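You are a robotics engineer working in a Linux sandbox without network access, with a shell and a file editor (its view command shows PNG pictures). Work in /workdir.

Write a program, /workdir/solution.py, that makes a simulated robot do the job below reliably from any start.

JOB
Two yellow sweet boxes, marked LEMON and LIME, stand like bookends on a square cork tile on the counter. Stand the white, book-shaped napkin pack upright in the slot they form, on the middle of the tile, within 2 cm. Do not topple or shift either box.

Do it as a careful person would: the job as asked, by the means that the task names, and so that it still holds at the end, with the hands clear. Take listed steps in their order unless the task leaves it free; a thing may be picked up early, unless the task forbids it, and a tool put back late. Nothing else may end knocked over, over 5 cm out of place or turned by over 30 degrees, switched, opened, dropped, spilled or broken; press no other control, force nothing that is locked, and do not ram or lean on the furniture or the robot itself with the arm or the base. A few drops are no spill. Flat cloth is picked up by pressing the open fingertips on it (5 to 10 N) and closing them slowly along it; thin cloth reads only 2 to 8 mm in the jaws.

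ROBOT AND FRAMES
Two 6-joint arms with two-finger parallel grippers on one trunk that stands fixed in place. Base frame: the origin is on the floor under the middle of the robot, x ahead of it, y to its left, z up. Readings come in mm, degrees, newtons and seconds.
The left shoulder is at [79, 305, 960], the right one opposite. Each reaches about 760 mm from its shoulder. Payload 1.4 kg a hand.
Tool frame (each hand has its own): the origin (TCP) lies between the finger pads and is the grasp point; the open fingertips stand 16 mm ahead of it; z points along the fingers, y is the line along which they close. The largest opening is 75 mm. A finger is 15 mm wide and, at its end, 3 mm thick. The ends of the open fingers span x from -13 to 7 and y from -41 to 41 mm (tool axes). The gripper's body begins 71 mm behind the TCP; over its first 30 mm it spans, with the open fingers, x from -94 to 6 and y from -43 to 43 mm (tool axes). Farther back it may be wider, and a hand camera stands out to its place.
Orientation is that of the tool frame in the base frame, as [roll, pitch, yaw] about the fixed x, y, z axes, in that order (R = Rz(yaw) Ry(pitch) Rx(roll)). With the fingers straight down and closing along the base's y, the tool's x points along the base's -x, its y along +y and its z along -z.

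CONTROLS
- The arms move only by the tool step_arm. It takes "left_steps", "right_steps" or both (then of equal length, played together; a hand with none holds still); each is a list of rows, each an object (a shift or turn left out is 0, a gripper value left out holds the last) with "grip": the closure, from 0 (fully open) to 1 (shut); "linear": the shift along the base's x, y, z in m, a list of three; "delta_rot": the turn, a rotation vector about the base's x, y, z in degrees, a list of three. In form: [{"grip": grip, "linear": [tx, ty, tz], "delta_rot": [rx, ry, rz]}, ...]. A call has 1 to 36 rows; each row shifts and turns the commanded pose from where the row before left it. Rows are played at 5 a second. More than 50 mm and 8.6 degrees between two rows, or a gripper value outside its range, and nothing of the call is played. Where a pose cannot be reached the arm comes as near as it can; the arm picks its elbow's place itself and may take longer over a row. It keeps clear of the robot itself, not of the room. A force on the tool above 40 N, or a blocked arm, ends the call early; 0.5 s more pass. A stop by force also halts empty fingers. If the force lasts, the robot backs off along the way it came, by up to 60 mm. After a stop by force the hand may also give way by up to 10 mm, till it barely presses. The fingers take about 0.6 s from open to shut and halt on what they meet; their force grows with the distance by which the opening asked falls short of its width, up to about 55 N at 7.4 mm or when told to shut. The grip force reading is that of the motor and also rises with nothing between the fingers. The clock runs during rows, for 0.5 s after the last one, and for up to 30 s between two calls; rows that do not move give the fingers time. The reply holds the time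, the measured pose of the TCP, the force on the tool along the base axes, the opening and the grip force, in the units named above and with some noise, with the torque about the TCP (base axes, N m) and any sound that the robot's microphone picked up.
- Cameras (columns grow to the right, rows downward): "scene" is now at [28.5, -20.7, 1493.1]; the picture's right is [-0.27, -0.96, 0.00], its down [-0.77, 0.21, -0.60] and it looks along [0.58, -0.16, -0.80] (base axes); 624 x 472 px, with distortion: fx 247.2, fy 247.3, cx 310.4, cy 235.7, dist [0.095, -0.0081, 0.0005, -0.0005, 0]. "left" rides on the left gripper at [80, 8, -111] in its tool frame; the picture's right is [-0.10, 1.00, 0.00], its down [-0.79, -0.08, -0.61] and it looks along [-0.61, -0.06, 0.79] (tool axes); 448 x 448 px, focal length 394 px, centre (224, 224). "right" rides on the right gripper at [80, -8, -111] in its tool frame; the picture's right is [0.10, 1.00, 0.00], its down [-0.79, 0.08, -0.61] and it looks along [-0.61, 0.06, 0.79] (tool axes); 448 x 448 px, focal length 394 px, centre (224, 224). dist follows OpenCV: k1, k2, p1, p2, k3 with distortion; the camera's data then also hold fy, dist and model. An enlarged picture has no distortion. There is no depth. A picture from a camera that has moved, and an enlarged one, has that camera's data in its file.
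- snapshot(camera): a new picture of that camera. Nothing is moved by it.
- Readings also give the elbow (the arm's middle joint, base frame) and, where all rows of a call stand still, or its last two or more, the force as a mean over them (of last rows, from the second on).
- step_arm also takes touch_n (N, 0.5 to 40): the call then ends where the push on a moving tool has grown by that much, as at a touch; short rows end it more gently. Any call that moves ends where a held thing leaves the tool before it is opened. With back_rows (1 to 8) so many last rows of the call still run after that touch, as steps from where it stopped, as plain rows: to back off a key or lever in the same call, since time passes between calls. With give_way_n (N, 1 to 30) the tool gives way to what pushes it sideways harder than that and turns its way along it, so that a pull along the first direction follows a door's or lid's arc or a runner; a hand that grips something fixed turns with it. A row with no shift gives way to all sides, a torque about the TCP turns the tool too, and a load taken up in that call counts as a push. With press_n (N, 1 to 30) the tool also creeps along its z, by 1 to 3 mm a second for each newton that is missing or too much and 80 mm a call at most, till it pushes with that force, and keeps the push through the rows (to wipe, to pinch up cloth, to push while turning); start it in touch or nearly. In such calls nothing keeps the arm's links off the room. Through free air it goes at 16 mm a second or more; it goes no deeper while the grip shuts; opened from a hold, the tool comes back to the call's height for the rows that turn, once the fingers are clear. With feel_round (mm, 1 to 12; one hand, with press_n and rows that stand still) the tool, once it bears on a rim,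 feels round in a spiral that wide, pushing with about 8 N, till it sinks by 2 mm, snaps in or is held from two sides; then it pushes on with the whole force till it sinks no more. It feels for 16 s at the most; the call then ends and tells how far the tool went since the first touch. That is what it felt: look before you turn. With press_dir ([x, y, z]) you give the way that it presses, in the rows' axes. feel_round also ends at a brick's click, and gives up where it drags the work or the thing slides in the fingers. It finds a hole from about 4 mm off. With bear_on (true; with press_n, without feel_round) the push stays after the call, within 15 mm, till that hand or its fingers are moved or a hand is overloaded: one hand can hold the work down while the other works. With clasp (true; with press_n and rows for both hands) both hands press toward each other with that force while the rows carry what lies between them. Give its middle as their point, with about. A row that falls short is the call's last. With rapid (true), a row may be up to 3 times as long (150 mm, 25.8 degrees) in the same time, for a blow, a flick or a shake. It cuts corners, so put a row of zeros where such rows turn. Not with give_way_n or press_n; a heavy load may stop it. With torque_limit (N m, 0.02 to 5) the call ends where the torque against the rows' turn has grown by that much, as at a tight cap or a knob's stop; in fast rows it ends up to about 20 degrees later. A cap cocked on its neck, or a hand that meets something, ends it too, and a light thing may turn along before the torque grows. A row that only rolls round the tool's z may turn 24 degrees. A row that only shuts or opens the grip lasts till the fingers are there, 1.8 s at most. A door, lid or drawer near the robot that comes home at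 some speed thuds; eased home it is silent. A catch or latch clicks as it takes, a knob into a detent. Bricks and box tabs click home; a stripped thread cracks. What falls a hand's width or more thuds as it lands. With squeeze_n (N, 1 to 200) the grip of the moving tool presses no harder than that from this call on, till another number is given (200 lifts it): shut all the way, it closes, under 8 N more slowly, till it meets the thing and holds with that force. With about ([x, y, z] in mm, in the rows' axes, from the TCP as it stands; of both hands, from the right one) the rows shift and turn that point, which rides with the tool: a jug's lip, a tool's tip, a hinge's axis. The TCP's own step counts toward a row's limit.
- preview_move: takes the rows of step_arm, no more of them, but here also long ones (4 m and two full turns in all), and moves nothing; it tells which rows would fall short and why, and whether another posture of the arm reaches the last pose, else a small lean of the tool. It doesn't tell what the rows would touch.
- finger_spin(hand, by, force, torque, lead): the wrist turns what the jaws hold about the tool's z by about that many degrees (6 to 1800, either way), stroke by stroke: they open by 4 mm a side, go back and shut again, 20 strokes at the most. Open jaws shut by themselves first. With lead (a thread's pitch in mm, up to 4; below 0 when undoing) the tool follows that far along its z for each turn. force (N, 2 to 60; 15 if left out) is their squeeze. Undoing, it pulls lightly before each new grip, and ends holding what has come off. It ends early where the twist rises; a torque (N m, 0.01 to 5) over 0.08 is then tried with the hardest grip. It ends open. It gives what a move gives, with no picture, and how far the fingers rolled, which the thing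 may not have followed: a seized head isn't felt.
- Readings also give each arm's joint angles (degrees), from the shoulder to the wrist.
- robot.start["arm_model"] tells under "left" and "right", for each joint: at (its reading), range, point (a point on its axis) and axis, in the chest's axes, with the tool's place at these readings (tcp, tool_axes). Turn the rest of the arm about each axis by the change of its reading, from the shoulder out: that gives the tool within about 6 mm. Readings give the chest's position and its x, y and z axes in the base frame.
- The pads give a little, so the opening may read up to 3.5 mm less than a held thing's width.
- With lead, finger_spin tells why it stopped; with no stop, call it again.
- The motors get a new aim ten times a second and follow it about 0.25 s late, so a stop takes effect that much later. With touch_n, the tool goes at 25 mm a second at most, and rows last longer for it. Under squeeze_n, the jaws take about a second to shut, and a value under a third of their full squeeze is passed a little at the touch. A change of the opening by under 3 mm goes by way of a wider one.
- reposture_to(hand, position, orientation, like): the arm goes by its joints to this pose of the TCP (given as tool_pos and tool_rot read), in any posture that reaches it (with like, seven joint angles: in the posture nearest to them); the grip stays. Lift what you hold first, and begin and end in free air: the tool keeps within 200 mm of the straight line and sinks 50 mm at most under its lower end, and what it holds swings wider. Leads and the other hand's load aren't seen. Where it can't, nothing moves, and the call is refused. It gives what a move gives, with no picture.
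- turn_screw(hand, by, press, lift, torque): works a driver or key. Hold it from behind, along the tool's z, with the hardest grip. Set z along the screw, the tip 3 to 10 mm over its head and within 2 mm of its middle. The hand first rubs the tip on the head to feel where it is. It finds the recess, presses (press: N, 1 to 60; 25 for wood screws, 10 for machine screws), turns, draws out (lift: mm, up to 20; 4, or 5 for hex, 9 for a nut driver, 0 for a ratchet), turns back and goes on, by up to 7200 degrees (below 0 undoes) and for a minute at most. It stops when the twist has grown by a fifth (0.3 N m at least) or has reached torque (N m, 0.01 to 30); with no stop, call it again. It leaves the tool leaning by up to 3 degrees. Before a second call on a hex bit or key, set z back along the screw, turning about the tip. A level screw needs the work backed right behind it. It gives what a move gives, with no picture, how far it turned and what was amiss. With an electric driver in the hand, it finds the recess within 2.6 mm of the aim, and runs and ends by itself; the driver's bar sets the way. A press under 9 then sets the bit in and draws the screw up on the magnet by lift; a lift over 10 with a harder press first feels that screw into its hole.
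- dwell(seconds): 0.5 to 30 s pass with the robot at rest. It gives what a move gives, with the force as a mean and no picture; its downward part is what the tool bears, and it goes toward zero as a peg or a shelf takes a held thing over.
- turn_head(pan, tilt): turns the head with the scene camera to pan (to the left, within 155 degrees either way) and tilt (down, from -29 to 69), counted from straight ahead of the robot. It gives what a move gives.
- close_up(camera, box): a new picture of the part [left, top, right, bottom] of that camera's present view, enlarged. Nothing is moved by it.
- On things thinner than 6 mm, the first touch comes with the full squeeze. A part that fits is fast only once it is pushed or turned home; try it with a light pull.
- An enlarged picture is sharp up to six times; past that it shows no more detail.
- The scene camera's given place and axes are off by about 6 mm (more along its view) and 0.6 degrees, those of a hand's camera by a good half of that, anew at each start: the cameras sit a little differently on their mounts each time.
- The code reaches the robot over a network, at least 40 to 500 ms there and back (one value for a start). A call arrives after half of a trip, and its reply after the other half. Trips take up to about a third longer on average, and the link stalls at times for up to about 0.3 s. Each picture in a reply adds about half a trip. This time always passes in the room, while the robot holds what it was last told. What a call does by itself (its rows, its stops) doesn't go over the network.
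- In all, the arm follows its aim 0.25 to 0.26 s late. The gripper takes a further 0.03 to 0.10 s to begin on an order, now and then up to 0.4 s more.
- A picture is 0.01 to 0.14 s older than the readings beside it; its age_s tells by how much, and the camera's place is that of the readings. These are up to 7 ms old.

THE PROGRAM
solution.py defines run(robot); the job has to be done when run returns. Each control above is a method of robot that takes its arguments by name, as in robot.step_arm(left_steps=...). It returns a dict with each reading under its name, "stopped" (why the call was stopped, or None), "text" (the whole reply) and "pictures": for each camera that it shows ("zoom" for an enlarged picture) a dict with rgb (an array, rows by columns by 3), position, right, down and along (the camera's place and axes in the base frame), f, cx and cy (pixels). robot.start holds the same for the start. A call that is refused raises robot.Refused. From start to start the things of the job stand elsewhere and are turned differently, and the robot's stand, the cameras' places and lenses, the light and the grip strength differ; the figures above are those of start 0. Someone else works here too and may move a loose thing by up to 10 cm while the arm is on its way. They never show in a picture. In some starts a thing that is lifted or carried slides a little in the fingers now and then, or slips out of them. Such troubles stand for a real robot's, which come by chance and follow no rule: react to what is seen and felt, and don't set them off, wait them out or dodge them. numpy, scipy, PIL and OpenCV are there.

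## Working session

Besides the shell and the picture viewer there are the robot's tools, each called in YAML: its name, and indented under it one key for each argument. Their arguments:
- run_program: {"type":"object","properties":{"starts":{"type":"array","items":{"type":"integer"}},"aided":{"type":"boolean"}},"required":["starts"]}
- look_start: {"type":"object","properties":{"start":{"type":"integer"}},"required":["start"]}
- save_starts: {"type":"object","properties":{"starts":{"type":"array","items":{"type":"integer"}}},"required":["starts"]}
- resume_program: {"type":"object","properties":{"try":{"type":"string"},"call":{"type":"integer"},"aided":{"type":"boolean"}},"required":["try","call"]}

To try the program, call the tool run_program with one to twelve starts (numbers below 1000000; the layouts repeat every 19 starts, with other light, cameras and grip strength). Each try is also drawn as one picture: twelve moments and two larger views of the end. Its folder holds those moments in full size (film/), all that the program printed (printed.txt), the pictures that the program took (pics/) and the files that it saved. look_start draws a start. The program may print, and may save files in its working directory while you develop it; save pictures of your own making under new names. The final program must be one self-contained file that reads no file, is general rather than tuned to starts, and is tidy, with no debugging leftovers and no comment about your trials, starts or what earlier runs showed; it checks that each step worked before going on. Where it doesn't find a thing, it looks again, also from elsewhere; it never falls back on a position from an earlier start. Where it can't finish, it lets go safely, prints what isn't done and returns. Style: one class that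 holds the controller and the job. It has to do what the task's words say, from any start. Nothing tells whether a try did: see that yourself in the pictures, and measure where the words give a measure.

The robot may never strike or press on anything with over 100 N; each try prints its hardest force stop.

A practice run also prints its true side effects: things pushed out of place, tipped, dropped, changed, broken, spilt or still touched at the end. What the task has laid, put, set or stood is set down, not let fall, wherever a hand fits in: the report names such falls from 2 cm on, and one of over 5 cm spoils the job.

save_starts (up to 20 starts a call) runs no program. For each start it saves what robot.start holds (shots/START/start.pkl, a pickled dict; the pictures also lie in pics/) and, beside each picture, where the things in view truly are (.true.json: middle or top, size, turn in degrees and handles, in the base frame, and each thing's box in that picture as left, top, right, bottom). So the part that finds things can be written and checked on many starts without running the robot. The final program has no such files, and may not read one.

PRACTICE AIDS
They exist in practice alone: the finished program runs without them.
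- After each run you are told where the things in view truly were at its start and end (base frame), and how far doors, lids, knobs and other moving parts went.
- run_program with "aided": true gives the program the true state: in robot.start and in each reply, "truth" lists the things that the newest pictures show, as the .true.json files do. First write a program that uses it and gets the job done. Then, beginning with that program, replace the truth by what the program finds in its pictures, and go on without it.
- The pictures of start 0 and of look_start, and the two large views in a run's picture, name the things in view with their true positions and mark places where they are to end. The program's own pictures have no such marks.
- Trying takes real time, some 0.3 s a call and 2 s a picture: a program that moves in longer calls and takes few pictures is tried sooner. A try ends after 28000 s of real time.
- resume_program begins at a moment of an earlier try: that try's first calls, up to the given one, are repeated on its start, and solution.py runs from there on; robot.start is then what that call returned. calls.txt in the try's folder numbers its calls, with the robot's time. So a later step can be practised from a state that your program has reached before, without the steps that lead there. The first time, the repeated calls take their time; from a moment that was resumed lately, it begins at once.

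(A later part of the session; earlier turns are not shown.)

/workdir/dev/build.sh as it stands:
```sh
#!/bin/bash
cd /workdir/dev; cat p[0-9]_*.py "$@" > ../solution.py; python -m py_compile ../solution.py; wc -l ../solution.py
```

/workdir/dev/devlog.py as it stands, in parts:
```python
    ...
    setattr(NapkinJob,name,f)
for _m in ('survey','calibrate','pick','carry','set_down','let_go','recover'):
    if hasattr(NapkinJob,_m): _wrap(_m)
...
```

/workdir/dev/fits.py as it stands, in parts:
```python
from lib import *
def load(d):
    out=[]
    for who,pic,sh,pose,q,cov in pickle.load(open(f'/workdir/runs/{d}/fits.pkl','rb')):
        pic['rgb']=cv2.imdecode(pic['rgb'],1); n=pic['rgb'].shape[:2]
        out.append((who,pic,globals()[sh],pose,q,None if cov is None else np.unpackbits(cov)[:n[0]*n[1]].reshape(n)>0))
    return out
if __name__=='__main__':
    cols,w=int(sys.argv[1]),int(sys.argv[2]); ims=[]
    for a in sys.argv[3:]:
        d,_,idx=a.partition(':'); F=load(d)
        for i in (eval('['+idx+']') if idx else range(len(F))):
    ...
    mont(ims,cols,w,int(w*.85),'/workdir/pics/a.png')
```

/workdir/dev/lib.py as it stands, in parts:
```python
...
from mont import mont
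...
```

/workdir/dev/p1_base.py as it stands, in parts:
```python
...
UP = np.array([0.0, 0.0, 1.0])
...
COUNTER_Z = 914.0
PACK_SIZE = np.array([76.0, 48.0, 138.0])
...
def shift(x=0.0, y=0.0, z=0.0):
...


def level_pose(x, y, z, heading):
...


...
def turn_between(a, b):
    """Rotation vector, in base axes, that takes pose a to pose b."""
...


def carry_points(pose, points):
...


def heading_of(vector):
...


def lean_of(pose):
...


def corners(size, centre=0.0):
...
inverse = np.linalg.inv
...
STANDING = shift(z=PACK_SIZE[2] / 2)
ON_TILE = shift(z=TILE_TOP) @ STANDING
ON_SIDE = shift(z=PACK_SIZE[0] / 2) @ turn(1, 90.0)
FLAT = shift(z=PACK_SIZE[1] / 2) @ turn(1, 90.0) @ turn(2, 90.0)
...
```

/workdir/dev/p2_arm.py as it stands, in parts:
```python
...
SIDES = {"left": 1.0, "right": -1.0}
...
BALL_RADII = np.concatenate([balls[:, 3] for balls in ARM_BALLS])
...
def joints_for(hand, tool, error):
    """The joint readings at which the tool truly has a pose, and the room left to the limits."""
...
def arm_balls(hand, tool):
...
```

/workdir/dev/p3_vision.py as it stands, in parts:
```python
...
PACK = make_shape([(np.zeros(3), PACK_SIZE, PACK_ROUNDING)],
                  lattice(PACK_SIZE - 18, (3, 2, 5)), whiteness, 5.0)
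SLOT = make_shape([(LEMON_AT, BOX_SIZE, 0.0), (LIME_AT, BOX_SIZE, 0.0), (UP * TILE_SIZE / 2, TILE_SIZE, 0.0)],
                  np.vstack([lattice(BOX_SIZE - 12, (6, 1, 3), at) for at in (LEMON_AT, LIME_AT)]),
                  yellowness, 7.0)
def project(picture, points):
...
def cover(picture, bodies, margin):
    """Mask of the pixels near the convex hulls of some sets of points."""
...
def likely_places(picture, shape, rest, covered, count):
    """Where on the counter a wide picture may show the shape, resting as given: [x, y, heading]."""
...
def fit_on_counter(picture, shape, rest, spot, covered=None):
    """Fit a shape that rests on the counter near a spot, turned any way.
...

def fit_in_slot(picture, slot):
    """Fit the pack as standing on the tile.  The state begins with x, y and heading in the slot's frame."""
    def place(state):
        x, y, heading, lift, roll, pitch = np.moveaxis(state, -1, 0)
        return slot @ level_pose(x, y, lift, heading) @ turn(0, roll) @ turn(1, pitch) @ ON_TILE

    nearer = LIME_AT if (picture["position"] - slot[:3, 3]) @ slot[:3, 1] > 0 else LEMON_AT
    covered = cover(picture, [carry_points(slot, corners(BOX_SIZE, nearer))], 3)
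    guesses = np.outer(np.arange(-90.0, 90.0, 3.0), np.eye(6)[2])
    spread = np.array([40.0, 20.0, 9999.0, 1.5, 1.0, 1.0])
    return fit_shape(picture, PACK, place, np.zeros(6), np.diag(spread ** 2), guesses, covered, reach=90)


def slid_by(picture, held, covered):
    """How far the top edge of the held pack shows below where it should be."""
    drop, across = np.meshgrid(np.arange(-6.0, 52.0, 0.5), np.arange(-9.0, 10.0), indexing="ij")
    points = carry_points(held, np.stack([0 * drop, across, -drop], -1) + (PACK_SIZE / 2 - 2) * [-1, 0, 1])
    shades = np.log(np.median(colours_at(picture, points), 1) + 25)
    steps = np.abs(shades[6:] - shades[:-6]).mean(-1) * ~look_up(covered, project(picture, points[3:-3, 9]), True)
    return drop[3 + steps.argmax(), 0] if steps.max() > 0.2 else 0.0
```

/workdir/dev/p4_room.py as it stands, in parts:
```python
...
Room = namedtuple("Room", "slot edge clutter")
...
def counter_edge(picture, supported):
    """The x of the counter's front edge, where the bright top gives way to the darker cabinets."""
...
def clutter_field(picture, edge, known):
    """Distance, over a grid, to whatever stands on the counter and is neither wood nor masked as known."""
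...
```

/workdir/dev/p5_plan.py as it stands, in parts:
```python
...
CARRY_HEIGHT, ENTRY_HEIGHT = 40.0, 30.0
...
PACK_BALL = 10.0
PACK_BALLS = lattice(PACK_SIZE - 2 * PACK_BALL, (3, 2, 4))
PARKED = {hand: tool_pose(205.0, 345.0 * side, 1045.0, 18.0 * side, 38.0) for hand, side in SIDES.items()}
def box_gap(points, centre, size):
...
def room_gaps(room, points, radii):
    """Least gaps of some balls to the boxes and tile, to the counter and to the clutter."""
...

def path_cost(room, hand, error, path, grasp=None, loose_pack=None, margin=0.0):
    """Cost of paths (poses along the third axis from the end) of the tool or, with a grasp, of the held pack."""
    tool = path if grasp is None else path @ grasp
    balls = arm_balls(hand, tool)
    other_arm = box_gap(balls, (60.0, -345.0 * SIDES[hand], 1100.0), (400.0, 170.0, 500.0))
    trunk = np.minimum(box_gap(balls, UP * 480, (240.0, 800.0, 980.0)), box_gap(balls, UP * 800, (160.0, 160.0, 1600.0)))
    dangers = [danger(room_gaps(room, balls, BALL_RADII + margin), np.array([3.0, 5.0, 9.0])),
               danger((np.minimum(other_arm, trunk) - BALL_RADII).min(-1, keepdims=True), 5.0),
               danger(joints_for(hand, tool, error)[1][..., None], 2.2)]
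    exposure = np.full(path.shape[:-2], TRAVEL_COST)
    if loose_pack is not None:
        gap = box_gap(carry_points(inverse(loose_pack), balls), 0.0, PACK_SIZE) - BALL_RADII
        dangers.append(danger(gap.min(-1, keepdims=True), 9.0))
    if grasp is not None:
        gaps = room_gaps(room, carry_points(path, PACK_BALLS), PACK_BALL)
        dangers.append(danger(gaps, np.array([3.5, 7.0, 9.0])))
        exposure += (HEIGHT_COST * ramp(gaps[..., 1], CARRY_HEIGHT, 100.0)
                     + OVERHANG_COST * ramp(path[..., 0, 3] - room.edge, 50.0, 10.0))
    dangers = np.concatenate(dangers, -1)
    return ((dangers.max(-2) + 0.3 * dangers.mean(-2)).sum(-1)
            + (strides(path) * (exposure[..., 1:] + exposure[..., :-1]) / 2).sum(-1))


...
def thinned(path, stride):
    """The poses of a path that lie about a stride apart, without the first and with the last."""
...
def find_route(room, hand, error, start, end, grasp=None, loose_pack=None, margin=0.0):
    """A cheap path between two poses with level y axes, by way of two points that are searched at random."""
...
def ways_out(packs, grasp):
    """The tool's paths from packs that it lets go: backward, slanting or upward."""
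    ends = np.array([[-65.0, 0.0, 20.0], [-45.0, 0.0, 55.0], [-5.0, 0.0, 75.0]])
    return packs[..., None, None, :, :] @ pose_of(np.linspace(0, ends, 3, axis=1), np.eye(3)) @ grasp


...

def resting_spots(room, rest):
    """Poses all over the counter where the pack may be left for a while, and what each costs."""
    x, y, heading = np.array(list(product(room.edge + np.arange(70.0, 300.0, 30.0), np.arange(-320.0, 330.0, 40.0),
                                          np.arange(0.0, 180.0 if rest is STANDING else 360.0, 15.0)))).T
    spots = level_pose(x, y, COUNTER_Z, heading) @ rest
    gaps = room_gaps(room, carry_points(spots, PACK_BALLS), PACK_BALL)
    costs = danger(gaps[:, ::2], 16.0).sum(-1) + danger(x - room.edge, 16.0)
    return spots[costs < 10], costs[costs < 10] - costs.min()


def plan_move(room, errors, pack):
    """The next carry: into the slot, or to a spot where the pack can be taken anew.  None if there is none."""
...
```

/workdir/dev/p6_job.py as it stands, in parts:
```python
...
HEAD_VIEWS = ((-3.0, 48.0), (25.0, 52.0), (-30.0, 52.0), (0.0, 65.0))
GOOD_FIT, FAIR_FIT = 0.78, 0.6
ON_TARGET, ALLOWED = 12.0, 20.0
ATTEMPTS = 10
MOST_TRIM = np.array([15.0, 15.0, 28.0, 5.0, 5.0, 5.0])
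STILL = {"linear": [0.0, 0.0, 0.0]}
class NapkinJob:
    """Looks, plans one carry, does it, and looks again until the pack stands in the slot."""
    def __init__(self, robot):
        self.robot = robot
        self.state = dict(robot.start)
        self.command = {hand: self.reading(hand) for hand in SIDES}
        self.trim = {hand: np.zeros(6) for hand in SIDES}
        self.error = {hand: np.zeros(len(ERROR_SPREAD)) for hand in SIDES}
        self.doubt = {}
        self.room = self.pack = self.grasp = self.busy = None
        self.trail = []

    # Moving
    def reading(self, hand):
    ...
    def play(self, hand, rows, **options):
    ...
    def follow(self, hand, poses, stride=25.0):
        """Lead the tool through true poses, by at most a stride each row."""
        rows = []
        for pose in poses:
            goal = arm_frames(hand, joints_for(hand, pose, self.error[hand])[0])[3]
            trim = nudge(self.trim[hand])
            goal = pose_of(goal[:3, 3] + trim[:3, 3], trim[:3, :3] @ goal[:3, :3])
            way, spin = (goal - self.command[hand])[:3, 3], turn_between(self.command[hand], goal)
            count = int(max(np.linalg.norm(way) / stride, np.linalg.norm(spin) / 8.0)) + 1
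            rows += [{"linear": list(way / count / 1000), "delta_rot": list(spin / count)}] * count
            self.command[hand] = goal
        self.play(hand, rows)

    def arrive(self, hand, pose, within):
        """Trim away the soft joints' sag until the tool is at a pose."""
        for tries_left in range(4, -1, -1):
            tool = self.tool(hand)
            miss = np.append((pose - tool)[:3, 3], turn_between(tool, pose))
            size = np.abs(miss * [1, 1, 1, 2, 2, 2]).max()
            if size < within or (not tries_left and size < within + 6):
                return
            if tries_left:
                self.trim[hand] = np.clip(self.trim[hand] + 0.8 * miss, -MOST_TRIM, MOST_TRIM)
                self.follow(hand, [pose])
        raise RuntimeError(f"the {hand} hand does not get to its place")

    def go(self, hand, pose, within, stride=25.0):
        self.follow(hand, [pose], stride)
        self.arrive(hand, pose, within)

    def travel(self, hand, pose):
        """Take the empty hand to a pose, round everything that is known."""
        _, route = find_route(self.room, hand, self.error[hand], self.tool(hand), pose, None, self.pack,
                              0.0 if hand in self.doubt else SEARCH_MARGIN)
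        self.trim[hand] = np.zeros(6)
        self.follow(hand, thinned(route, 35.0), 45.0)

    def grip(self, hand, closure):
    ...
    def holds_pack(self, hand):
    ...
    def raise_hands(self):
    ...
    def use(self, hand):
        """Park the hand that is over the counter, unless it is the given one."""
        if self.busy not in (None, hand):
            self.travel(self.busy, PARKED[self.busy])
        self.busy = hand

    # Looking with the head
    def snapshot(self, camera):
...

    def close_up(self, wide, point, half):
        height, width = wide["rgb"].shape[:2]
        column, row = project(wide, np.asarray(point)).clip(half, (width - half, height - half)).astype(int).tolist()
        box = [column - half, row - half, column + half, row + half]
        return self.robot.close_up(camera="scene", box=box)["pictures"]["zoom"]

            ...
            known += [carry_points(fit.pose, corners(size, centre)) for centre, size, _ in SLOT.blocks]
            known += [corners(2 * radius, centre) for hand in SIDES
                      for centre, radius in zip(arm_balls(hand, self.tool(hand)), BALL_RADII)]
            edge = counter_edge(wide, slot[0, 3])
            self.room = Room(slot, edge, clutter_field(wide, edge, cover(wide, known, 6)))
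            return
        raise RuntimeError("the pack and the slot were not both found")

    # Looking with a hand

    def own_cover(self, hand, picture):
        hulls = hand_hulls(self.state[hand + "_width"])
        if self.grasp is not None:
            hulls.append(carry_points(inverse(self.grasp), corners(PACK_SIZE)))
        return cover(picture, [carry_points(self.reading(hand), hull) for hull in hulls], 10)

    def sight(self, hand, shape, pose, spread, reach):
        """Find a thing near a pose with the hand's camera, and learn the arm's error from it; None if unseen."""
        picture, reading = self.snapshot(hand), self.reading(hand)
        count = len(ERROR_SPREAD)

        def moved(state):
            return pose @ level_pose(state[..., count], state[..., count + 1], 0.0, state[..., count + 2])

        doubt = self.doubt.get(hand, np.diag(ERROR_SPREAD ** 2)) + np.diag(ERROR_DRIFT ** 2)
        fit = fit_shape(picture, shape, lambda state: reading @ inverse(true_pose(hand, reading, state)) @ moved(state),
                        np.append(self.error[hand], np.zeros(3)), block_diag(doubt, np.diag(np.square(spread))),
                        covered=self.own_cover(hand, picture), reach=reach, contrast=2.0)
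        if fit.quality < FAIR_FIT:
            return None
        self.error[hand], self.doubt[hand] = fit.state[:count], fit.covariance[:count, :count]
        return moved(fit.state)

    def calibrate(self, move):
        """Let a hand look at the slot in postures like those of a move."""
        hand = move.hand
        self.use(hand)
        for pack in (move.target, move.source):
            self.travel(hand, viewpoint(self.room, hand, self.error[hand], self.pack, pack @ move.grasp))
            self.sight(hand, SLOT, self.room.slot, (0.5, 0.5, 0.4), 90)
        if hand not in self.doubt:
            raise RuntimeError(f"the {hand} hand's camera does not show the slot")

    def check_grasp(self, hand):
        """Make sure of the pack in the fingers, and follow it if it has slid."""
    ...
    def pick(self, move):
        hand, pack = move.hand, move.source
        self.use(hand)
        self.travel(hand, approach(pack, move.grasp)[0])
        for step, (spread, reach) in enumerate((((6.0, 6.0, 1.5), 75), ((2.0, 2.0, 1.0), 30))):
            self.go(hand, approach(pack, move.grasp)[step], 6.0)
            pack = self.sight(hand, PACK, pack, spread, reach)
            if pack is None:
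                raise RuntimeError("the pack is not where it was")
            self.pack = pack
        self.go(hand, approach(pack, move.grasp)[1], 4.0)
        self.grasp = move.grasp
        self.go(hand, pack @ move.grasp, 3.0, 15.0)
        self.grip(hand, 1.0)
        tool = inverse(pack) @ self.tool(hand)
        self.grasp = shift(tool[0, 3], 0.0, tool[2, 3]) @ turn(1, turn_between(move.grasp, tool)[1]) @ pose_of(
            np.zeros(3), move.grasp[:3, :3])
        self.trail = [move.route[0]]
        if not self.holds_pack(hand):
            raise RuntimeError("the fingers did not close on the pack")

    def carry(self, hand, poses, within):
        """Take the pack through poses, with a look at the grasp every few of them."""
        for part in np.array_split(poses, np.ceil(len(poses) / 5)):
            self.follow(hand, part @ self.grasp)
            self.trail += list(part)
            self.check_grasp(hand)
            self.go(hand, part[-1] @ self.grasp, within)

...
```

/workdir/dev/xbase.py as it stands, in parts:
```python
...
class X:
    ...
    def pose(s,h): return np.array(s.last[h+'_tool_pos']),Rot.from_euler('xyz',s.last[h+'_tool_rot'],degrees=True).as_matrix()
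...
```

```bash
cd /workdir && cut -c1-230 runs/006_start13/out.txt | sed 's/  */ /g; s/\[ /[/g'; cd dev; python fits.py 6 300 006_start13
```

```text
#1 t3 l n10 [203.7 346.1 1046.3] lag [-1.3 1.1 1.3] trim [0. 0. 0. 0. 0. 0.] F [1. -3. 3.] w 75.0 TRUE [558. -9. 983.] yaw -180.0 tilt 0 
#2 t4 l n2 [203.2 346.1 1046.1] lag [-1.8 1.1 1.1] trim [0. 0. 0. 0. 0. 0.] F [1. -2. 2.] w 75.0 TRUE [558. -9. 983.] yaw -180.0 tilt 0 
#3 t6 r n10 [204.8 -344.5 1047.7] lag [-0.2 0.5 2.7] trim [0. 0. 0. 0. 0. 0.] F [1. 2. 1.] w 75.0 TRUE [558. -9. 983.] yaw -180.0 tilt 0 
#4 t8 r n2 [204.8 -344.5 1047.6] lag [-0.2 0.5 2.6] trim [0. 0. 0. 0. 0. 0.] F [1. 3. 1.] w 75.0 TRUE [558. -9. 983.] yaw -180.0 tilt 0 
SURVEY
 FIT[0] fit_on_counter SLOT q0.82 n281 [555.8 -215.9 154.7 12. 0.1 0.5]
 FIT[1] fit_in_slot PACK q0.51 n88 [27.6 -18.6 0.2 -0.1 -0.4 0.1]
 FIT[2] fit_on_counter PACK q0.94 n88 [564.6 -11.9 180.1 5.3 0.2 -0.1]
PLAN slot [555.8 -215.9] 155 edge 403.8371854198193 pack [564.6 -11.9 983. ] -180 cost 9.6 right p60 final True to [556.9 -213.7 999. ] hd -25 via [439.4 -158. 1029. ] zmax 46
CALIBRATE
 route cost 2.2 len 308
 #9 t17 r n9 [439.2 -158. 1059. ] lag [-4.2 -1.7 -2.4] trim [0. 0. 0. 0. 0. 0.] F [-5. -4. -4.] w 75.0 TRUE [558. -9. 983.] yaw -180.0 tilt 0 
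 FIT[3] sight SLOT q0.84 n172 [0.3 -1.2 -0.3 -2. -0.7 2.7 0.9 -0.2 -0.8 -9.1 -2.6 -0.1 -0. -0. -0.1]
 route cost 0.7 len 33
 #11 t19 r n2 [449.2 -139.8 1059.4] lag [-2.1 -0.7 -0.3] trim [0. 0. 0. 0. 0. 0.] F [-5. -3. -4.] w 75.0 TRUE [558. -9. 983.] yaw -180.0 tilt 0 
 FIT[4] sight SLOT q0.81 n173 [0.4 -1. -0.2 -2.4 -0.7 2.7 -0.2 -0.2 -0.9 -9.9 -2.2 -0.1 -0. 0.2 0. ]
PLAN slot [555.8 -215.9] 155 edge 403.8371854198193 pack [564.6 -11.9 983. ] -180 cost 9.5 right p60 final True to [556.9 -213.7 999. ] hd -25 via [439.4 -158. 1029. ] zmax 46
PICK
 route cost 1.7 len 149
 #13 t23 r n5 [453.7 -20.3 997.3] lag [-3.2 -2. 3.2] trim [0. 0. 0. 0. 0. 0.] F [-3. -5. -1.] w 75.0 TRUE [558. -9. 983.] yaw -180.0 tilt 0 
 #14 t24 r n1 [453.6 -20.3 997.3] lag [-3.3 -2. 3.2] trim [0. 0. 0. 0. 0. 0.] F [-2. -4. -0.] w 75.0 TRUE [558. -9. 983.] yaw -180.0 tilt 0 
 FIT[5] sight PACK q0.86 n64 [0.2 -1.2 -0.1 -2.4 -0.7 2.3 -0.4 -0.1 -0.2 -10.4 -0.6 0. -0.9 1. 0.1]
 #16 t26 r n2 [490.7 -19.7 992.8] lag [-4.1 -3. 1.1] trim [0. 0. 0. 0. 0. 0.] F [-5. -4. -1.] w 75.0 TRUE [558. -9. 983.] yaw -180.0 tilt 0 
 FIT[6] sight PACK q0.89 n56 [0.4 -1.2 -0.2 -2.3 -0.7 2.2 -0.5 -0.1 0. -10.5 -0.6 -0.1 0.1 -0.8 0.1]
 #18 t27 r n1 [492.6 -19.4 994.2] lag [-2.7 -1.1 2. ] trim [0. 0. 0. 0. 0. 0.] F [-0. 1. -0.] w 75.0 TRUE [558. -9. 983.] yaw -180.0 tilt 0 
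 #19 t29 r n4 [555. -17.5 995.8] lag [-0.2 0.4 5. ] trim [0. 0. 0. 0. 0. 0.] F [-7. -5. -2.] w 75.0 TRUE [558. -9. 983.] yaw -180.0 tilt 0 
 #20 t30 r n1 [555.1 -17. 992.9] lag [-0.3 1.1 6.1] trim [0.3 -0.2 -4. -0.2 0.4 0.3] F [-3. -2. -0.] w 75.0 TRUE [558. -9. 983.] yaw -180.0 tilt 0 
 #21 t32 r n2 [555.3 -17.1 993. ] lag [-0.1 1. 6.2] trim [0.3 -0.2 -4. -0.2 0.4 0.3] F [-1. -0. 2.] w 47.5 TRUE [558. -9. 983.] yaw -180.0 tilt 0 
 believed [563.8 -11. 983. ] grasp [-15. 0. 29.2] TRUE [558. -9. 983.] yaw -180.0 tilt 0
CARRY
 #22 t33 r n2 [554.2 -18.2 1025.2] lag [-3. -0.6 -3.8] trim [0.3 -0.2 -4. -0.2 0.4 0.3] F [-6. -4. -4.] w 47.5 TRUE [557. -10. 1014.] yaw -180.0 tilt 2 
 slid -3.5
 FIT[7] check_grasp PACK q0.81 n46 [-1.2 -0.3 -2.3 0. -0.3 -0. ]
 #24 t34 r n1 [554.3 -18.3 1025.2] lag [-2.9 -0.7 -3.8] trim [0.3 -0.2 -4. -0.2 0.4 0.3] F [-4. -3. -3.] w 47.5 TRUE [557. -10. 1014.] yaw -180.0 tilt 2 
 #25 t35 r n1 [555.1 -17.7 1026.5] lag [-3.9 -0.6 -8.9] trim [2.1 0.3 2.4 0.4 -0.5 0.1] F [-1. -1. -2.] w 47.5 TRUE [557. -10. 1015.] yaw -180.0 tilt 1 
 #26 t36 r n1 [556.8 -16.4 1029.2] lag [-3.5 0.6 -11.5] trim [3.4 0.4 7.7 0.9 -1.4 -0.2] F [1. 1. -0.] w 47.5 TRUE [559. -8. 1018.] yaw -180.0 tilt 1 
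 believed [564.4 -10.8 1019. ] grasp [-15. 0. 29.2] TRUE [559. -8. 1018.] yaw -180.0 tilt 1
CARRY
 #27 t38 r n5 [488.7 -32.7 1032.3] lag [1.1 1.7 -10.2] trim [3.4 0.4 7.7 0.9 -1.4 -0.2] F [4. 3. 0.] w 47.5 TRUE [493. -27. 1020.] yaw 169.0 tilt 0 
 slid -3.5
 FIT[8] check_grasp PACK q0.81 n46 [-1.2 -0.7 -2. 0. 0.5 0. ]
 #29 t39 r n1 [488.1 -33.2 1032. ] lag [0.5 1.2 -10.5] trim [3.4 0.4 7.7 0.9 -1.4 -0.2] F [5. 4. 0.] w 47.5 TRUE [492. -28. 1020.] yaw 169.0 tilt 0 
 #30 t41 r n4 [453. -94.1 1038.5] lag [-2.4 4.1 -8.5] trim [3.4 0.4 7.7 0.9 -1.4 -0.2] F [3. 4. 2.] w 47.5 TRUE [457. -89. 1026.] yaw 157.0 tilt 0 
 slid -3.0
 FIT[9] check_grasp PACK q0.78 n46 [-0.2 -0.4 -1.3 -0.1 -0.5 -0. ]
 #32 t42 r n1 [453. -94.2 1038.3] lag [-2.4 4. -8.7] trim [3.4 0.4 7.7 0.9 -1.4 -0.2] F [2. 4. 0.] w 47.5 TRUE [457. -89. 1026.] yaw 157.0 tilt 0 
 #33 t43 r n3 [433.1 -155.1 1046.2] lag [-1.7 0.9 -6.1] trim [3.4 0.4 7.7 0.9 -1.4 -0.2] F [4. 5. 2.] w 47.5 TRUE [437. -152. 1034.] yaw 155.0 tilt 0 
 slid -3.0
 FIT[10] check_grasp PACK q0.82 n46 [-0.4 -0.2 -1.5 -0. 0. -0. ]
 #35 t45 r n1 [433. -155.1 1046.1] lag [-1.8 0.9 -6.2] trim [3.4 0.4 7.7 0.9 -1.4 -0.2] F [1. 4. 1.] w 47.5 TRUE [437. -152. 1034.] yaw 155.0 tilt 0 
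 believed [441. -156.6 1030.6] grasp [-15. 0. 29.2] TRUE [437. -152. 1034.] yaw 155.0 tilt 0
FIT[11] sight SLOT q0.85 n59 [0.1 -1.1 -0.1 -2.5 -0.4 2. -0.6 -0.5 -0.9 -12.7 1.8 0.1 -0.2 0. 0.1]
#37 t46 r n1 [434.8 -157. 1046.3] lag [-1.9 0.6 -6.1] trim [3.4 0.4 7.7 0.9 -1.4 -0.2] F [1. 3. 2.] w 47.5 TRUE [439. -154. 1035.] yaw 155.0 tilt 0 
CARRY
 #38 t48 r n5 [489. -185.1 1043.4] lag [-6.2 -0.6 -7.1] trim [3.4 0.4 7.7 0.9 -1.4 -0.2] F [-0. 1. -1.] w 47.5 TRUE [493. -183. 1032.] yaw 154.0 tilt 0 
 slid -3.0
 FIT[12] check_grasp PACK q0.82 n46 [-1.1 -0.2 -1.8 0. 0.4 -0. ]
 #40 t50 r n1 [489.1 -185.2 1043.3] lag [-6.1 -0.7 -7.2] trim [3.4 0.4 7.7 0.9 -1.4 -0.2] F [-3. -1. -3.] w 47.5 TRUE [493. -184. 1032.] yaw 154.0 tilt 0 
 #41 t51 r n5 [547.4 -212.2 1042.6] lag [-6.5 -0.6 -6.2] trim [3.4 0.4 7.7 0.9 -1.4 -0.2] F [-2. 0. -1.] w 47.5 TRUE [552. -211. 1032.] yaw 154.0 tilt 0 
 slid -3.0
 FIT[13] check_grasp PACK q0.82 n46 [-1.2 -0.5 -1.8 -0.3 1.1 0. ]
 #43 t53 r n1 [547.4 -212.3 1042.6] lag [-6.5 -0.7 -6.2] trim [3.4 0.4 7.7 0.9 -1.4 -0.2] F [-3. -1. -2.] w 47.5 TRUE [552. -211. 1032.] yaw 154.0 tilt 0 
 #44 t54 r n1 [549. -212.1 1040.3] lag [-7.3 -0.8 -7.4] trim [5.8 0.7 6.6 0.5 -1.6 -0.1] F [-6. -2. -3.] w 47.5 TRUE [553. -211. 1030.] yaw 154.0 tilt 0 
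 believed [555.2 -213.7 1028. ] grasp [-15. 0. 29.2] TRUE [553. -211. 1030.] yaw 154.0 tilt 0
SET_DOWN
 #45 t55 r n3 [552.1 -210.9 1026.6] lag [-3.8 0.6 -1.1] trim [5.8 0.7 6.6 0.5 -1.6 -0.1] F [-2. -0. 1.] w 47.5 TRUE [557. -210. 1016.] yaw 154.0 tilt 0 
 #46 t56 r n1 [551.1 -211.6 1019.1] lag [-3.3 0.9 -4.1] trim [4.3 -0.3 2.1 0.2 -1.5 -0.2] F [1. 1. 1.] w 47.5 TRUE [555. -211. 1008.] yaw 154.0 tilt 0 
 #47 t58 r n10 [554.1 -211.2 1009.5] lag [-0.3 1.3 -13.7] trim [4.3 -0.3 2.1 0.2 -1.5 -0.2] F [2. 2. 4.] w 47.5 TRUE [559. -210. 1000.] yaw 155.0 tilt 1 
 #48 t60 r n2 [554.2 -211.2 1009.6] lag [-0.2 1.3 -13.6] trim [4.3 -0.3 2.1 0.2 -1.5 -0.2] F [3. 2. 4.] w 47.5 TRUE [559. -210. 1000.] yaw 155.0 tilt 1 
 believed [561.7 -212.5 998.1] grasp [-15. 0. 29.2] TRUE [559. -210. 1000.] yaw 155.0 tilt 1
LET_GO
 #49 t61 r n2 [554.2 -211.2 1009.5] lag [0. 0. -0.1] trim [0. 0. 0. 0. 0. 0.] F [2. 1. 2.] w 75.2 TRUE [560. -210. 999.] yaw 154.0 tilt 0 
 #50 t63 r n7 [514.9 -193.6 1052. ] lag [1.5 -1.2 -12.8] trim [0. 0. 0. 0. 0. 0.] F [-2. -3. -3.] w 75.2 TRUE [560. -210. 999.] yaw 154.0 tilt 0 
SURVEY
 route cost 79.5 len 361
 #51 t66 r n12 [213.9 -347.8 1034.1] lag [4.2 -3. -1.7] trim [0. 0. 0. 0. 0. 0.] F [1. 2. 3.] w 75.2 TRUE [560. -210. 999.] yaw 154.0 tilt 0 
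 FIT[14] fit_on_counter SLOT q0.78 n281 [555.8 -215.9 154.7 12.3 0.1 0.5]
 FIT[15] fit_in_slot PACK q0.88 n88 [-5.4 -4.1 0.9 -0.9 0.1 0.8]
```

View /workdir/pics/a.png

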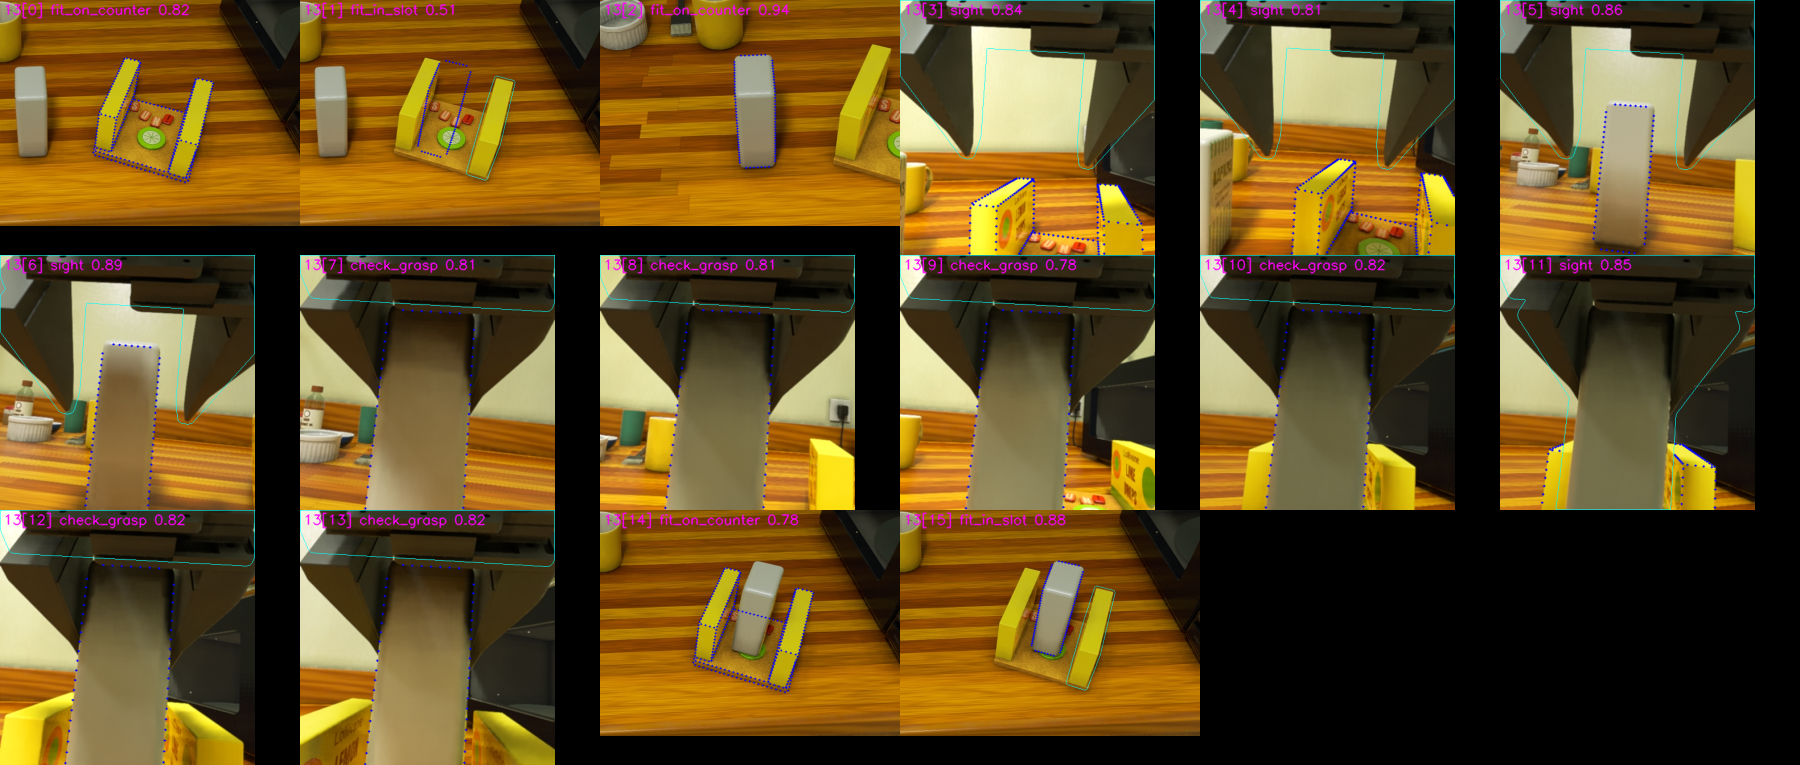

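```bash
cd /workdir/dev && python - <<'E'
s=open('p3_vision.py').read()
s=s.replace('''    return drop[3 + steps.argmax(), 0] if steps.max() > 0.2 else 0.0
''','''    if steps.max() < 0.2:
        return 0.0
    lowest = np.flatnonzero(steps >= max(0.2, 0.4 * steps.max()))[-1]
    steps[:max(lowest - 6, 0)] = 0.0
    return drop[3 + steps.argmax(), 0]
''')
open('p3_vision.py','w').write(s)

s=open('p5_plan.py').read()
s=s.replace("loose_pack","keep_off")
s=s.replace("box_gap(carry_points(inverse(keep_off), balls), 0.0, PACK_SIZE)","box_gap(carry_points(inverse(keep_off[0]), balls), 0.0, keep_off[1])")
s=s.replace('''    """Cost of paths (poses along the third axis from the end) of the tool or, with a grasp, of the held pack."""''','''    """Cost of paths of the tool or, with a grasp, of the held pack.

    keep_off is the pose and size of one more block to avoid; margin widens the arm.
    """''')
s=s.replace("[[-65.0, 0.0, 20.0], [-45.0, 0.0, 55.0], [-5.0, 0.0, 75.0]]","[[-85.0, 0.0, 25.0], [-65.0, 0.0, 65.0], [-15.0, 0.0, 90.0]]")
open('p5_plan.py','w').write(s)

s=open('p6_job.py').read()
s=s.replace('''        _, route = find_route(self.room, hand, self.error[hand], self.tool(hand), pose, None, self.pack,
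''','''        keep_off = self.pack, PACK_SIZE + 2 * self.pack_doubt * (1 - UP)
        _, route = find_route(self.room, hand, self.error[hand], self.tool(hand), pose, None, keep_off,
''')
s=s.replace('''        self.trail = []
''','''        self.pack_doubt = 0.0
        self.trail = []
''',1)
s=s.replace('''            self.travel(self.busy, PARKED[self.busy])
''','''            self.travel(self.busy, PARKED[self.busy])
            self.command[self.busy] = self.reading(self.busy)
''')
s=s.replace("self.room = self.pack = self.grasp","self.wide = self.room = self.pack = self.grasp")
a=s.index("    def close_up("); b=s.index("    # Looking with a hand")
s=s[:a]+'''    def close_up(self, point, half):
        height, width = self.wide["rgb"].shape[:2]
        pixel = project(self.wide, np.asarray(point)).clip(half, (width - half, height - half))
        box = np.concatenate([pixel - half, pixel + half]).astype(int).tolist()
        return self.robot.close_up(camera="scene", box=box)["pictures"]["zoom"]

    def arm_hulls(self):
        return [corners(2 * radius, centre) for hand in SIDES
                for centre, radius in zip(arm_balls(hand, self.tool(hand)), BALL_RADII)]

    def find_slot(self):
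        """The slot's fit and the enlarged picture that shows it, or None twice."""
        for spot in likely_places(self.wide, SLOT, np.eye(4), cover(self.wide, self.arm_hulls(), 0), 3):
            picture = self.close_up((*spot[:2], COUNTER_Z + 60), 60)
            fit = fit_on_counter(picture, SLOT, np.eye(4), spot)
            if fit.quality > FAIR_FIT:
                return fit, picture
        return None, None

    def find_pack(self, slot, slot_picture):
        """The pack's pose, on the tile or on the counter, or None."""
        fit = fit_in_slot(slot_picture, slot.pose)
        if fit.quality > GOOD_FIT:
            return on_counter(slot) @ level_pose(*fit.state[:2], 0.0, fit.state[2]) @ ON_TILE
        for rests in ([STANDING], [ON_SIDE, FLAT]):
            for spot in likely_places(self.wide, PACK, rests[-1], cover(self.wide, self.arm_hulls(), 0), 3):
                picture = self.close_up((*spot[:2], COUNTER_Z + rests[0][2, 3]), 48)
                fit, rest = max(((fit_on_counter(picture, PACK, rest, spot), rest) for rest in rests),
                                key=lambda pair: pair[0].quality)
                if fit.quality > GOOD_FIT:
                    return on_counter(fit) @ rest
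        return None

    def survey(self):
        """With both hands parked, find the slot, the pack and the free room."""
        for pan, tilt in HEAD_VIEWS:
            self.state.update(self.robot.turn_head(pan=pan, tilt=tilt))
            self.wide = self.snapshot("scene")
            slot, picture = self.find_slot()
            pack = None if slot is None else self.find_pack(slot, picture)
            if pack is not None:
                known = [carry_points(slot.pose, corners(size, centre)) for centre, size, _ in SLOT.blocks]
                known = cover(self.wide, known + [carry_points(pack, corners(PACK_SIZE))] + self.arm_hulls(), 6)
                edge = counter_edge(self.wide, slot.state[0])
                self.room = Room(on_counter(slot), edge, clutter_field(self.wide, edge, known))
                self.pack, self.pack_doubt = pack, 0.0
                return
        raise RuntimeError("the pack and the slot were not both found")

    def check_slot(self, hand):
        """With the pack in hand, make sure that the slot is where it was."""
        if self.sight(hand, SLOT, self.room.slot, SLOT_SPREAD, 24) is not None:
            return
        picture = self.close_up(self.room.slot[:3, 3] + 60 * UP, 60)
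        held = carry_points(self.tool(hand) @ inverse(self.grasp), corners(PACK_SIZE))
        covered = cover(picture, self.arm_hulls() + [held], 8)
        fit = fit_on_counter(picture, SLOT, np.eye(4), (*self.room.slot[:2, 3], heading_of(self.room.slot[:3, 0])), covered)
        if fit.quality > FAIR_FIT and np.hypot(*fit.state[:2] - self.room.slot[:2, 3]) > 12:
            raise RuntimeError("the slot is not where it was")

'''+s[b:]
s=s.replace("(0.5, 0.5, 0.4), 90","SLOT_SPREAD, 90")
a=s.index("    def carry(")
s=s[:a]+'''    def carry(self, hand, poses, within, least_grip):
        """Take the pack through poses, with a look at the grasp every few of them."""
        for part in np.array_split(poses, np.ceil(len(poses) / 5)):
            self.follow(hand, part @ self.grasp)
            self.trail += list(part)
            self.check_grasp(hand)
            if PACK_SIZE[2] / 2 - self.grasp[2, 3] < least_grip:
                raise RuntimeError("the pack has slid too far in the fingers")
            self.arrive(hand, part[-1] @ self.grasp, within)

    def set_down(self, hand, target):
        """Lower the pack until it bears on its support."""
        self.go(hand, shift(z=12.0) @ target @ self.grasp, 3.0, 10.0, weights=(1, 1, 0.1, 1.5, 1.5, 1))
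        for count in (9, 3, 3, 3):
            height = self.reading(hand)[2, 3]
            self.play(hand, [STILL] * count, press_n=3.0, press_dir=[0.0, 0.0, -1.0])
            if height - self.reading(hand)[2, 3] < 1.0:
                break
        self.command[hand][2, 3] = self.reading(hand)[2, 3] - PRESS_DEPTH
        self.trim[hand][2] = 0.0
        if abs((self.tool(hand) - target @ self.grasp)[2, 3]) > 40:
            raise RuntimeError("the pack did not come down on its support")

    def let_go(self, hand):
        self.grip(hand, 0.0)
        self.pack = self.tool(hand) @ inverse(self.grasp)
        ways, self.grasp = ways_out(self.pack, self.grasp), None
        way = ways[path_cost(self.room, hand, self.error[hand], ways).argmin()]
        self.follow(hand, way, 15.0)
        self.arrive(hand, way[-1], 12.0)

    def perform(self, move, least_grip):
        hand = move.hand
        self.pick(move)
        self.carry(hand, move.route[:1], 7.0, least_grip)
        self.carry(hand, thinned(move.route, 22.0), 7.0, least_grip)
        if move.final:
            self.check_slot(hand)
            self.go(hand, move.route[-1] @ self.grasp, 3.0)
            self.carry(hand, np.linspace(move.route[-1], shift(z=ENTRY_HEIGHT) @ move.target, 11)[1:], 4.0, 0.0)
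        self.set_down(hand, move.target)
        self.let_go(hand)

    def put_aside(self, hand):
        """Take the pack back along its way to the first free place, and set it down there."""
        way = []
        while len(self.trail) > 1 and not stands_free(self.room, self.trail[-1]):
            way.append(self.trail.pop())
        target = self.trail[-1].copy()
        target[2, 3] = COUNTER_Z + STANDING[2, 3] if len(self.trail) > 1 else self.pack[2, 3]
        if way:
            self.follow(hand, np.array(way + self.trail[-1:]) @ self.grasp)
        self.set_down(hand, target)

    def withdraw(self):
        """Whatever has happened, leave the pack safely and park the hand."""
        hand = self.busy
        if self.grasp is not None:
            if self.holds_pack(hand):
                self.put_aside(hand)
            self.let_go(hand)
        if hand and self.pack_doubt:
            tool = self.tool(hand)
            rise = shift(z=np.linspace(0, max(0.0, COUNTER_Z + 210 - tool[2, 3]), 5)) @ tool
            self.follow(hand, [tool, *rise[joints_for(hand, rise, self.error[hand])[1] > 3]], 40.0)
        self.use(None)

    # The job

    def off_target(self):
        """How far the pack stands from the tile's middle; infinite if it does not stand on the tile."""
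        if abs(self.pack[2, 3] - COUNTER_Z - ON_TILE[2, 3]) > 1:
            return np.inf
        return np.hypot(*(self.pack - self.room.slot)[:2, 3])

    def next_move(self):
        move = plan_move(self.room, self.error, self.pack)
        while move is not None and move.hand not in self.doubt:
            self.calibrate(move)
            move = plan_move(self.room, self.error, self.pack)
        return move

    def run(self):
        self.raise_hands()
        reason = "it did not stay there"
        for attempt in range(ATTEMPTS):
            try:
                self.withdraw()
                self.survey()
                finished = self.off_target() < (ON_TARGET if attempt < ATTEMPTS / 2 else ALLOWED)
                move = None if finished or attempt >= ATTEMPTS - 3 else self.next_move()
                if move is not None:
                    self.perform(move, SAFE_GRIP if attempt < ATTEMPTS / 2 else 0.0)
                elif self.off_target() < ALLOWED:
                    print(f"Done: the pack stands {self.off_target():.0f} mm from the middle of the tile.")
                    return
                else:
                    reason = "no safe way is left to take it there"
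                    break
            except (RuntimeError, self.robot.Refused) as trouble:
                reason, self.pack_doubt = str(trouble), 100.0
                print(f"Looking again: {reason}.")
        print(f"Not done: the pack does not stand on the middle of the tile; {reason}.")


def run(robot):
    NapkinJob(robot).run()
'''
s=s.replace("ATTEMPTS = 10\n","ATTEMPTS = 14\nSAFE_GRIP = 16.0\nPRESS_DEPTH = 7.0\nSLOT_SPREAD = (0.5, 0.5, 0.4)\n")
a=s.index("    def arrive("); b=s.index("    def travel(")
s=s[:a]+'''    def arrive(self, hand, pose, within, weights=(1, 1, 1, 2, 2, 2)):
        """Trim away the soft joints' sag until the tool is at a pose."""
        if np.abs(pose - self.aim).max() > 1e-6:
            self.follow(hand, [pose], 14.0)
        for tries_left in range(4, -1, -1):
            tool = self.tool(hand)
            miss = np.append((pose - tool)[:3, 3], turn_between(tool, pose)) * np.minimum(weights, 1)
            size = np.abs(miss * np.maximum(weights, 1)).max()
            if size < within or (not tries_left and size < within + 6):
                return
            if tries_left:
                self.trim[hand] = np.clip(self.trim[hand] + 0.9 * miss, -MOST_TRIM, MOST_TRIM)
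                self.follow(hand, [pose])
        raise RuntimeError(f"the {hand} hand does not get to its place")

'''+s[b:]
s=s.replace("            self.command[hand] = goal\n","            self.command[hand], self.aim = goal, pose\n")
s=s.replace("        self.pack_doubt = 0.0\n","        self.aim = np.eye(4)\n        self.pack_doubt = 0.0\n",1)
s=s.replace("self.go(hand, pack @ move.grasp, 3.0, 15.0)","self.arrive(hand, pack @ move.grasp, 3.0)").replace("3.0, 10.0, weights","3.0, weights").replace("self.go(","self.arrive(")
s=s.replace('''        self.error[hand], self.doubt[hand] = fit.state[:count], fit.covariance[:count, :count]
''','''        self.error[hand], self.doubt[hand] = fit.state[:count], fit.covariance[:count, :count]
        self.aim = self.tool(hand)
''')
open('p6_job.py','w').write(s)
s=open('p3_vision.py').read()
s=s.replace("def fit_in_slot(",'''def on_counter(fit):
    return level_pose(*fit.state[:2], COUNTER_Z, fit.state[2])


def fit_in_slot(''')
open('p3_vision.py','w').write(s)
s=open('p5_plan.py').read()
s=s.replace("def resting_spots(",'''def stands_free(room, pack):
    """Whether the pack could be lowered from a pose to stand on the counter."""
    balls = carry_points(shift(z=COUNTER_Z + STANDING[2, 3] - pack[2, 3]) @ pack, PACK_BALLS)
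    return lean_of(pack) < 5 and pack[0, 3] > room.edge + 60 and room_gaps(room, balls, PACK_BALL)[::2].min() > 25


def resting_spots(''')
open('p5_plan.py','w').write(s)
s=open('devlog.py').read()
s=s.replace("'recover'","'withdraw','put_aside','check_slot'")
open('devlog.py','w').write(s)
E
cat > summ.py <<'E'
import sys,glob,re
for d in sorted(sum((glob.glob(f'/workdir/runs/{a}*') for a in sys.argv[1:]),[]),key=lambda d:(d.split('_')[0],int(d.split('start')[1]))):
    L=open(d+'/out.txt').read().split('\n'); s=int(d.split('start')[1]); o=[]
    for l in L:
        l=l.strip()
        if l.startswith('PLAN'):
            m=re.search(r'cost (\S+) (\w)\w+ (p\d+) final (\w).* hd (\S+) .*zmax (\S+)',l); t='P(%s %s %s %s hd%s z%s)'%m.groups() if m else 'P(None)'
            if o and o[-1].startswith('P('): o[-1]=t
            else: o.append(t)
        elif l.startswith('FIT'):
            m=re.search(r'FIT\[(\d+)\] (\S+) (\S+) q(\S+)',l)
            if float(m[4])<0.72 and m[2]!='fit_in_slot' or m[2]=='fit_in_slot' and float(m[4])>0.62: o.append(f'[{m[1]}]{m[2][-7:]}:{m[3][0]}{m[4]}')
        elif l.startswith('slid') and abs(float(l.split()[1]))>4: o.append(l)
        elif l.startswith('route cost') and float(l.split()[2])>12: o.append(l[:15])
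        elif l.startswith('!!') and l not in o[-1:]: o.append(l)
    print(f'{s}/{s%19}:',' '.join(o))
E
./build.sh devlog.py
```

```text
1116 ../solution.py
```

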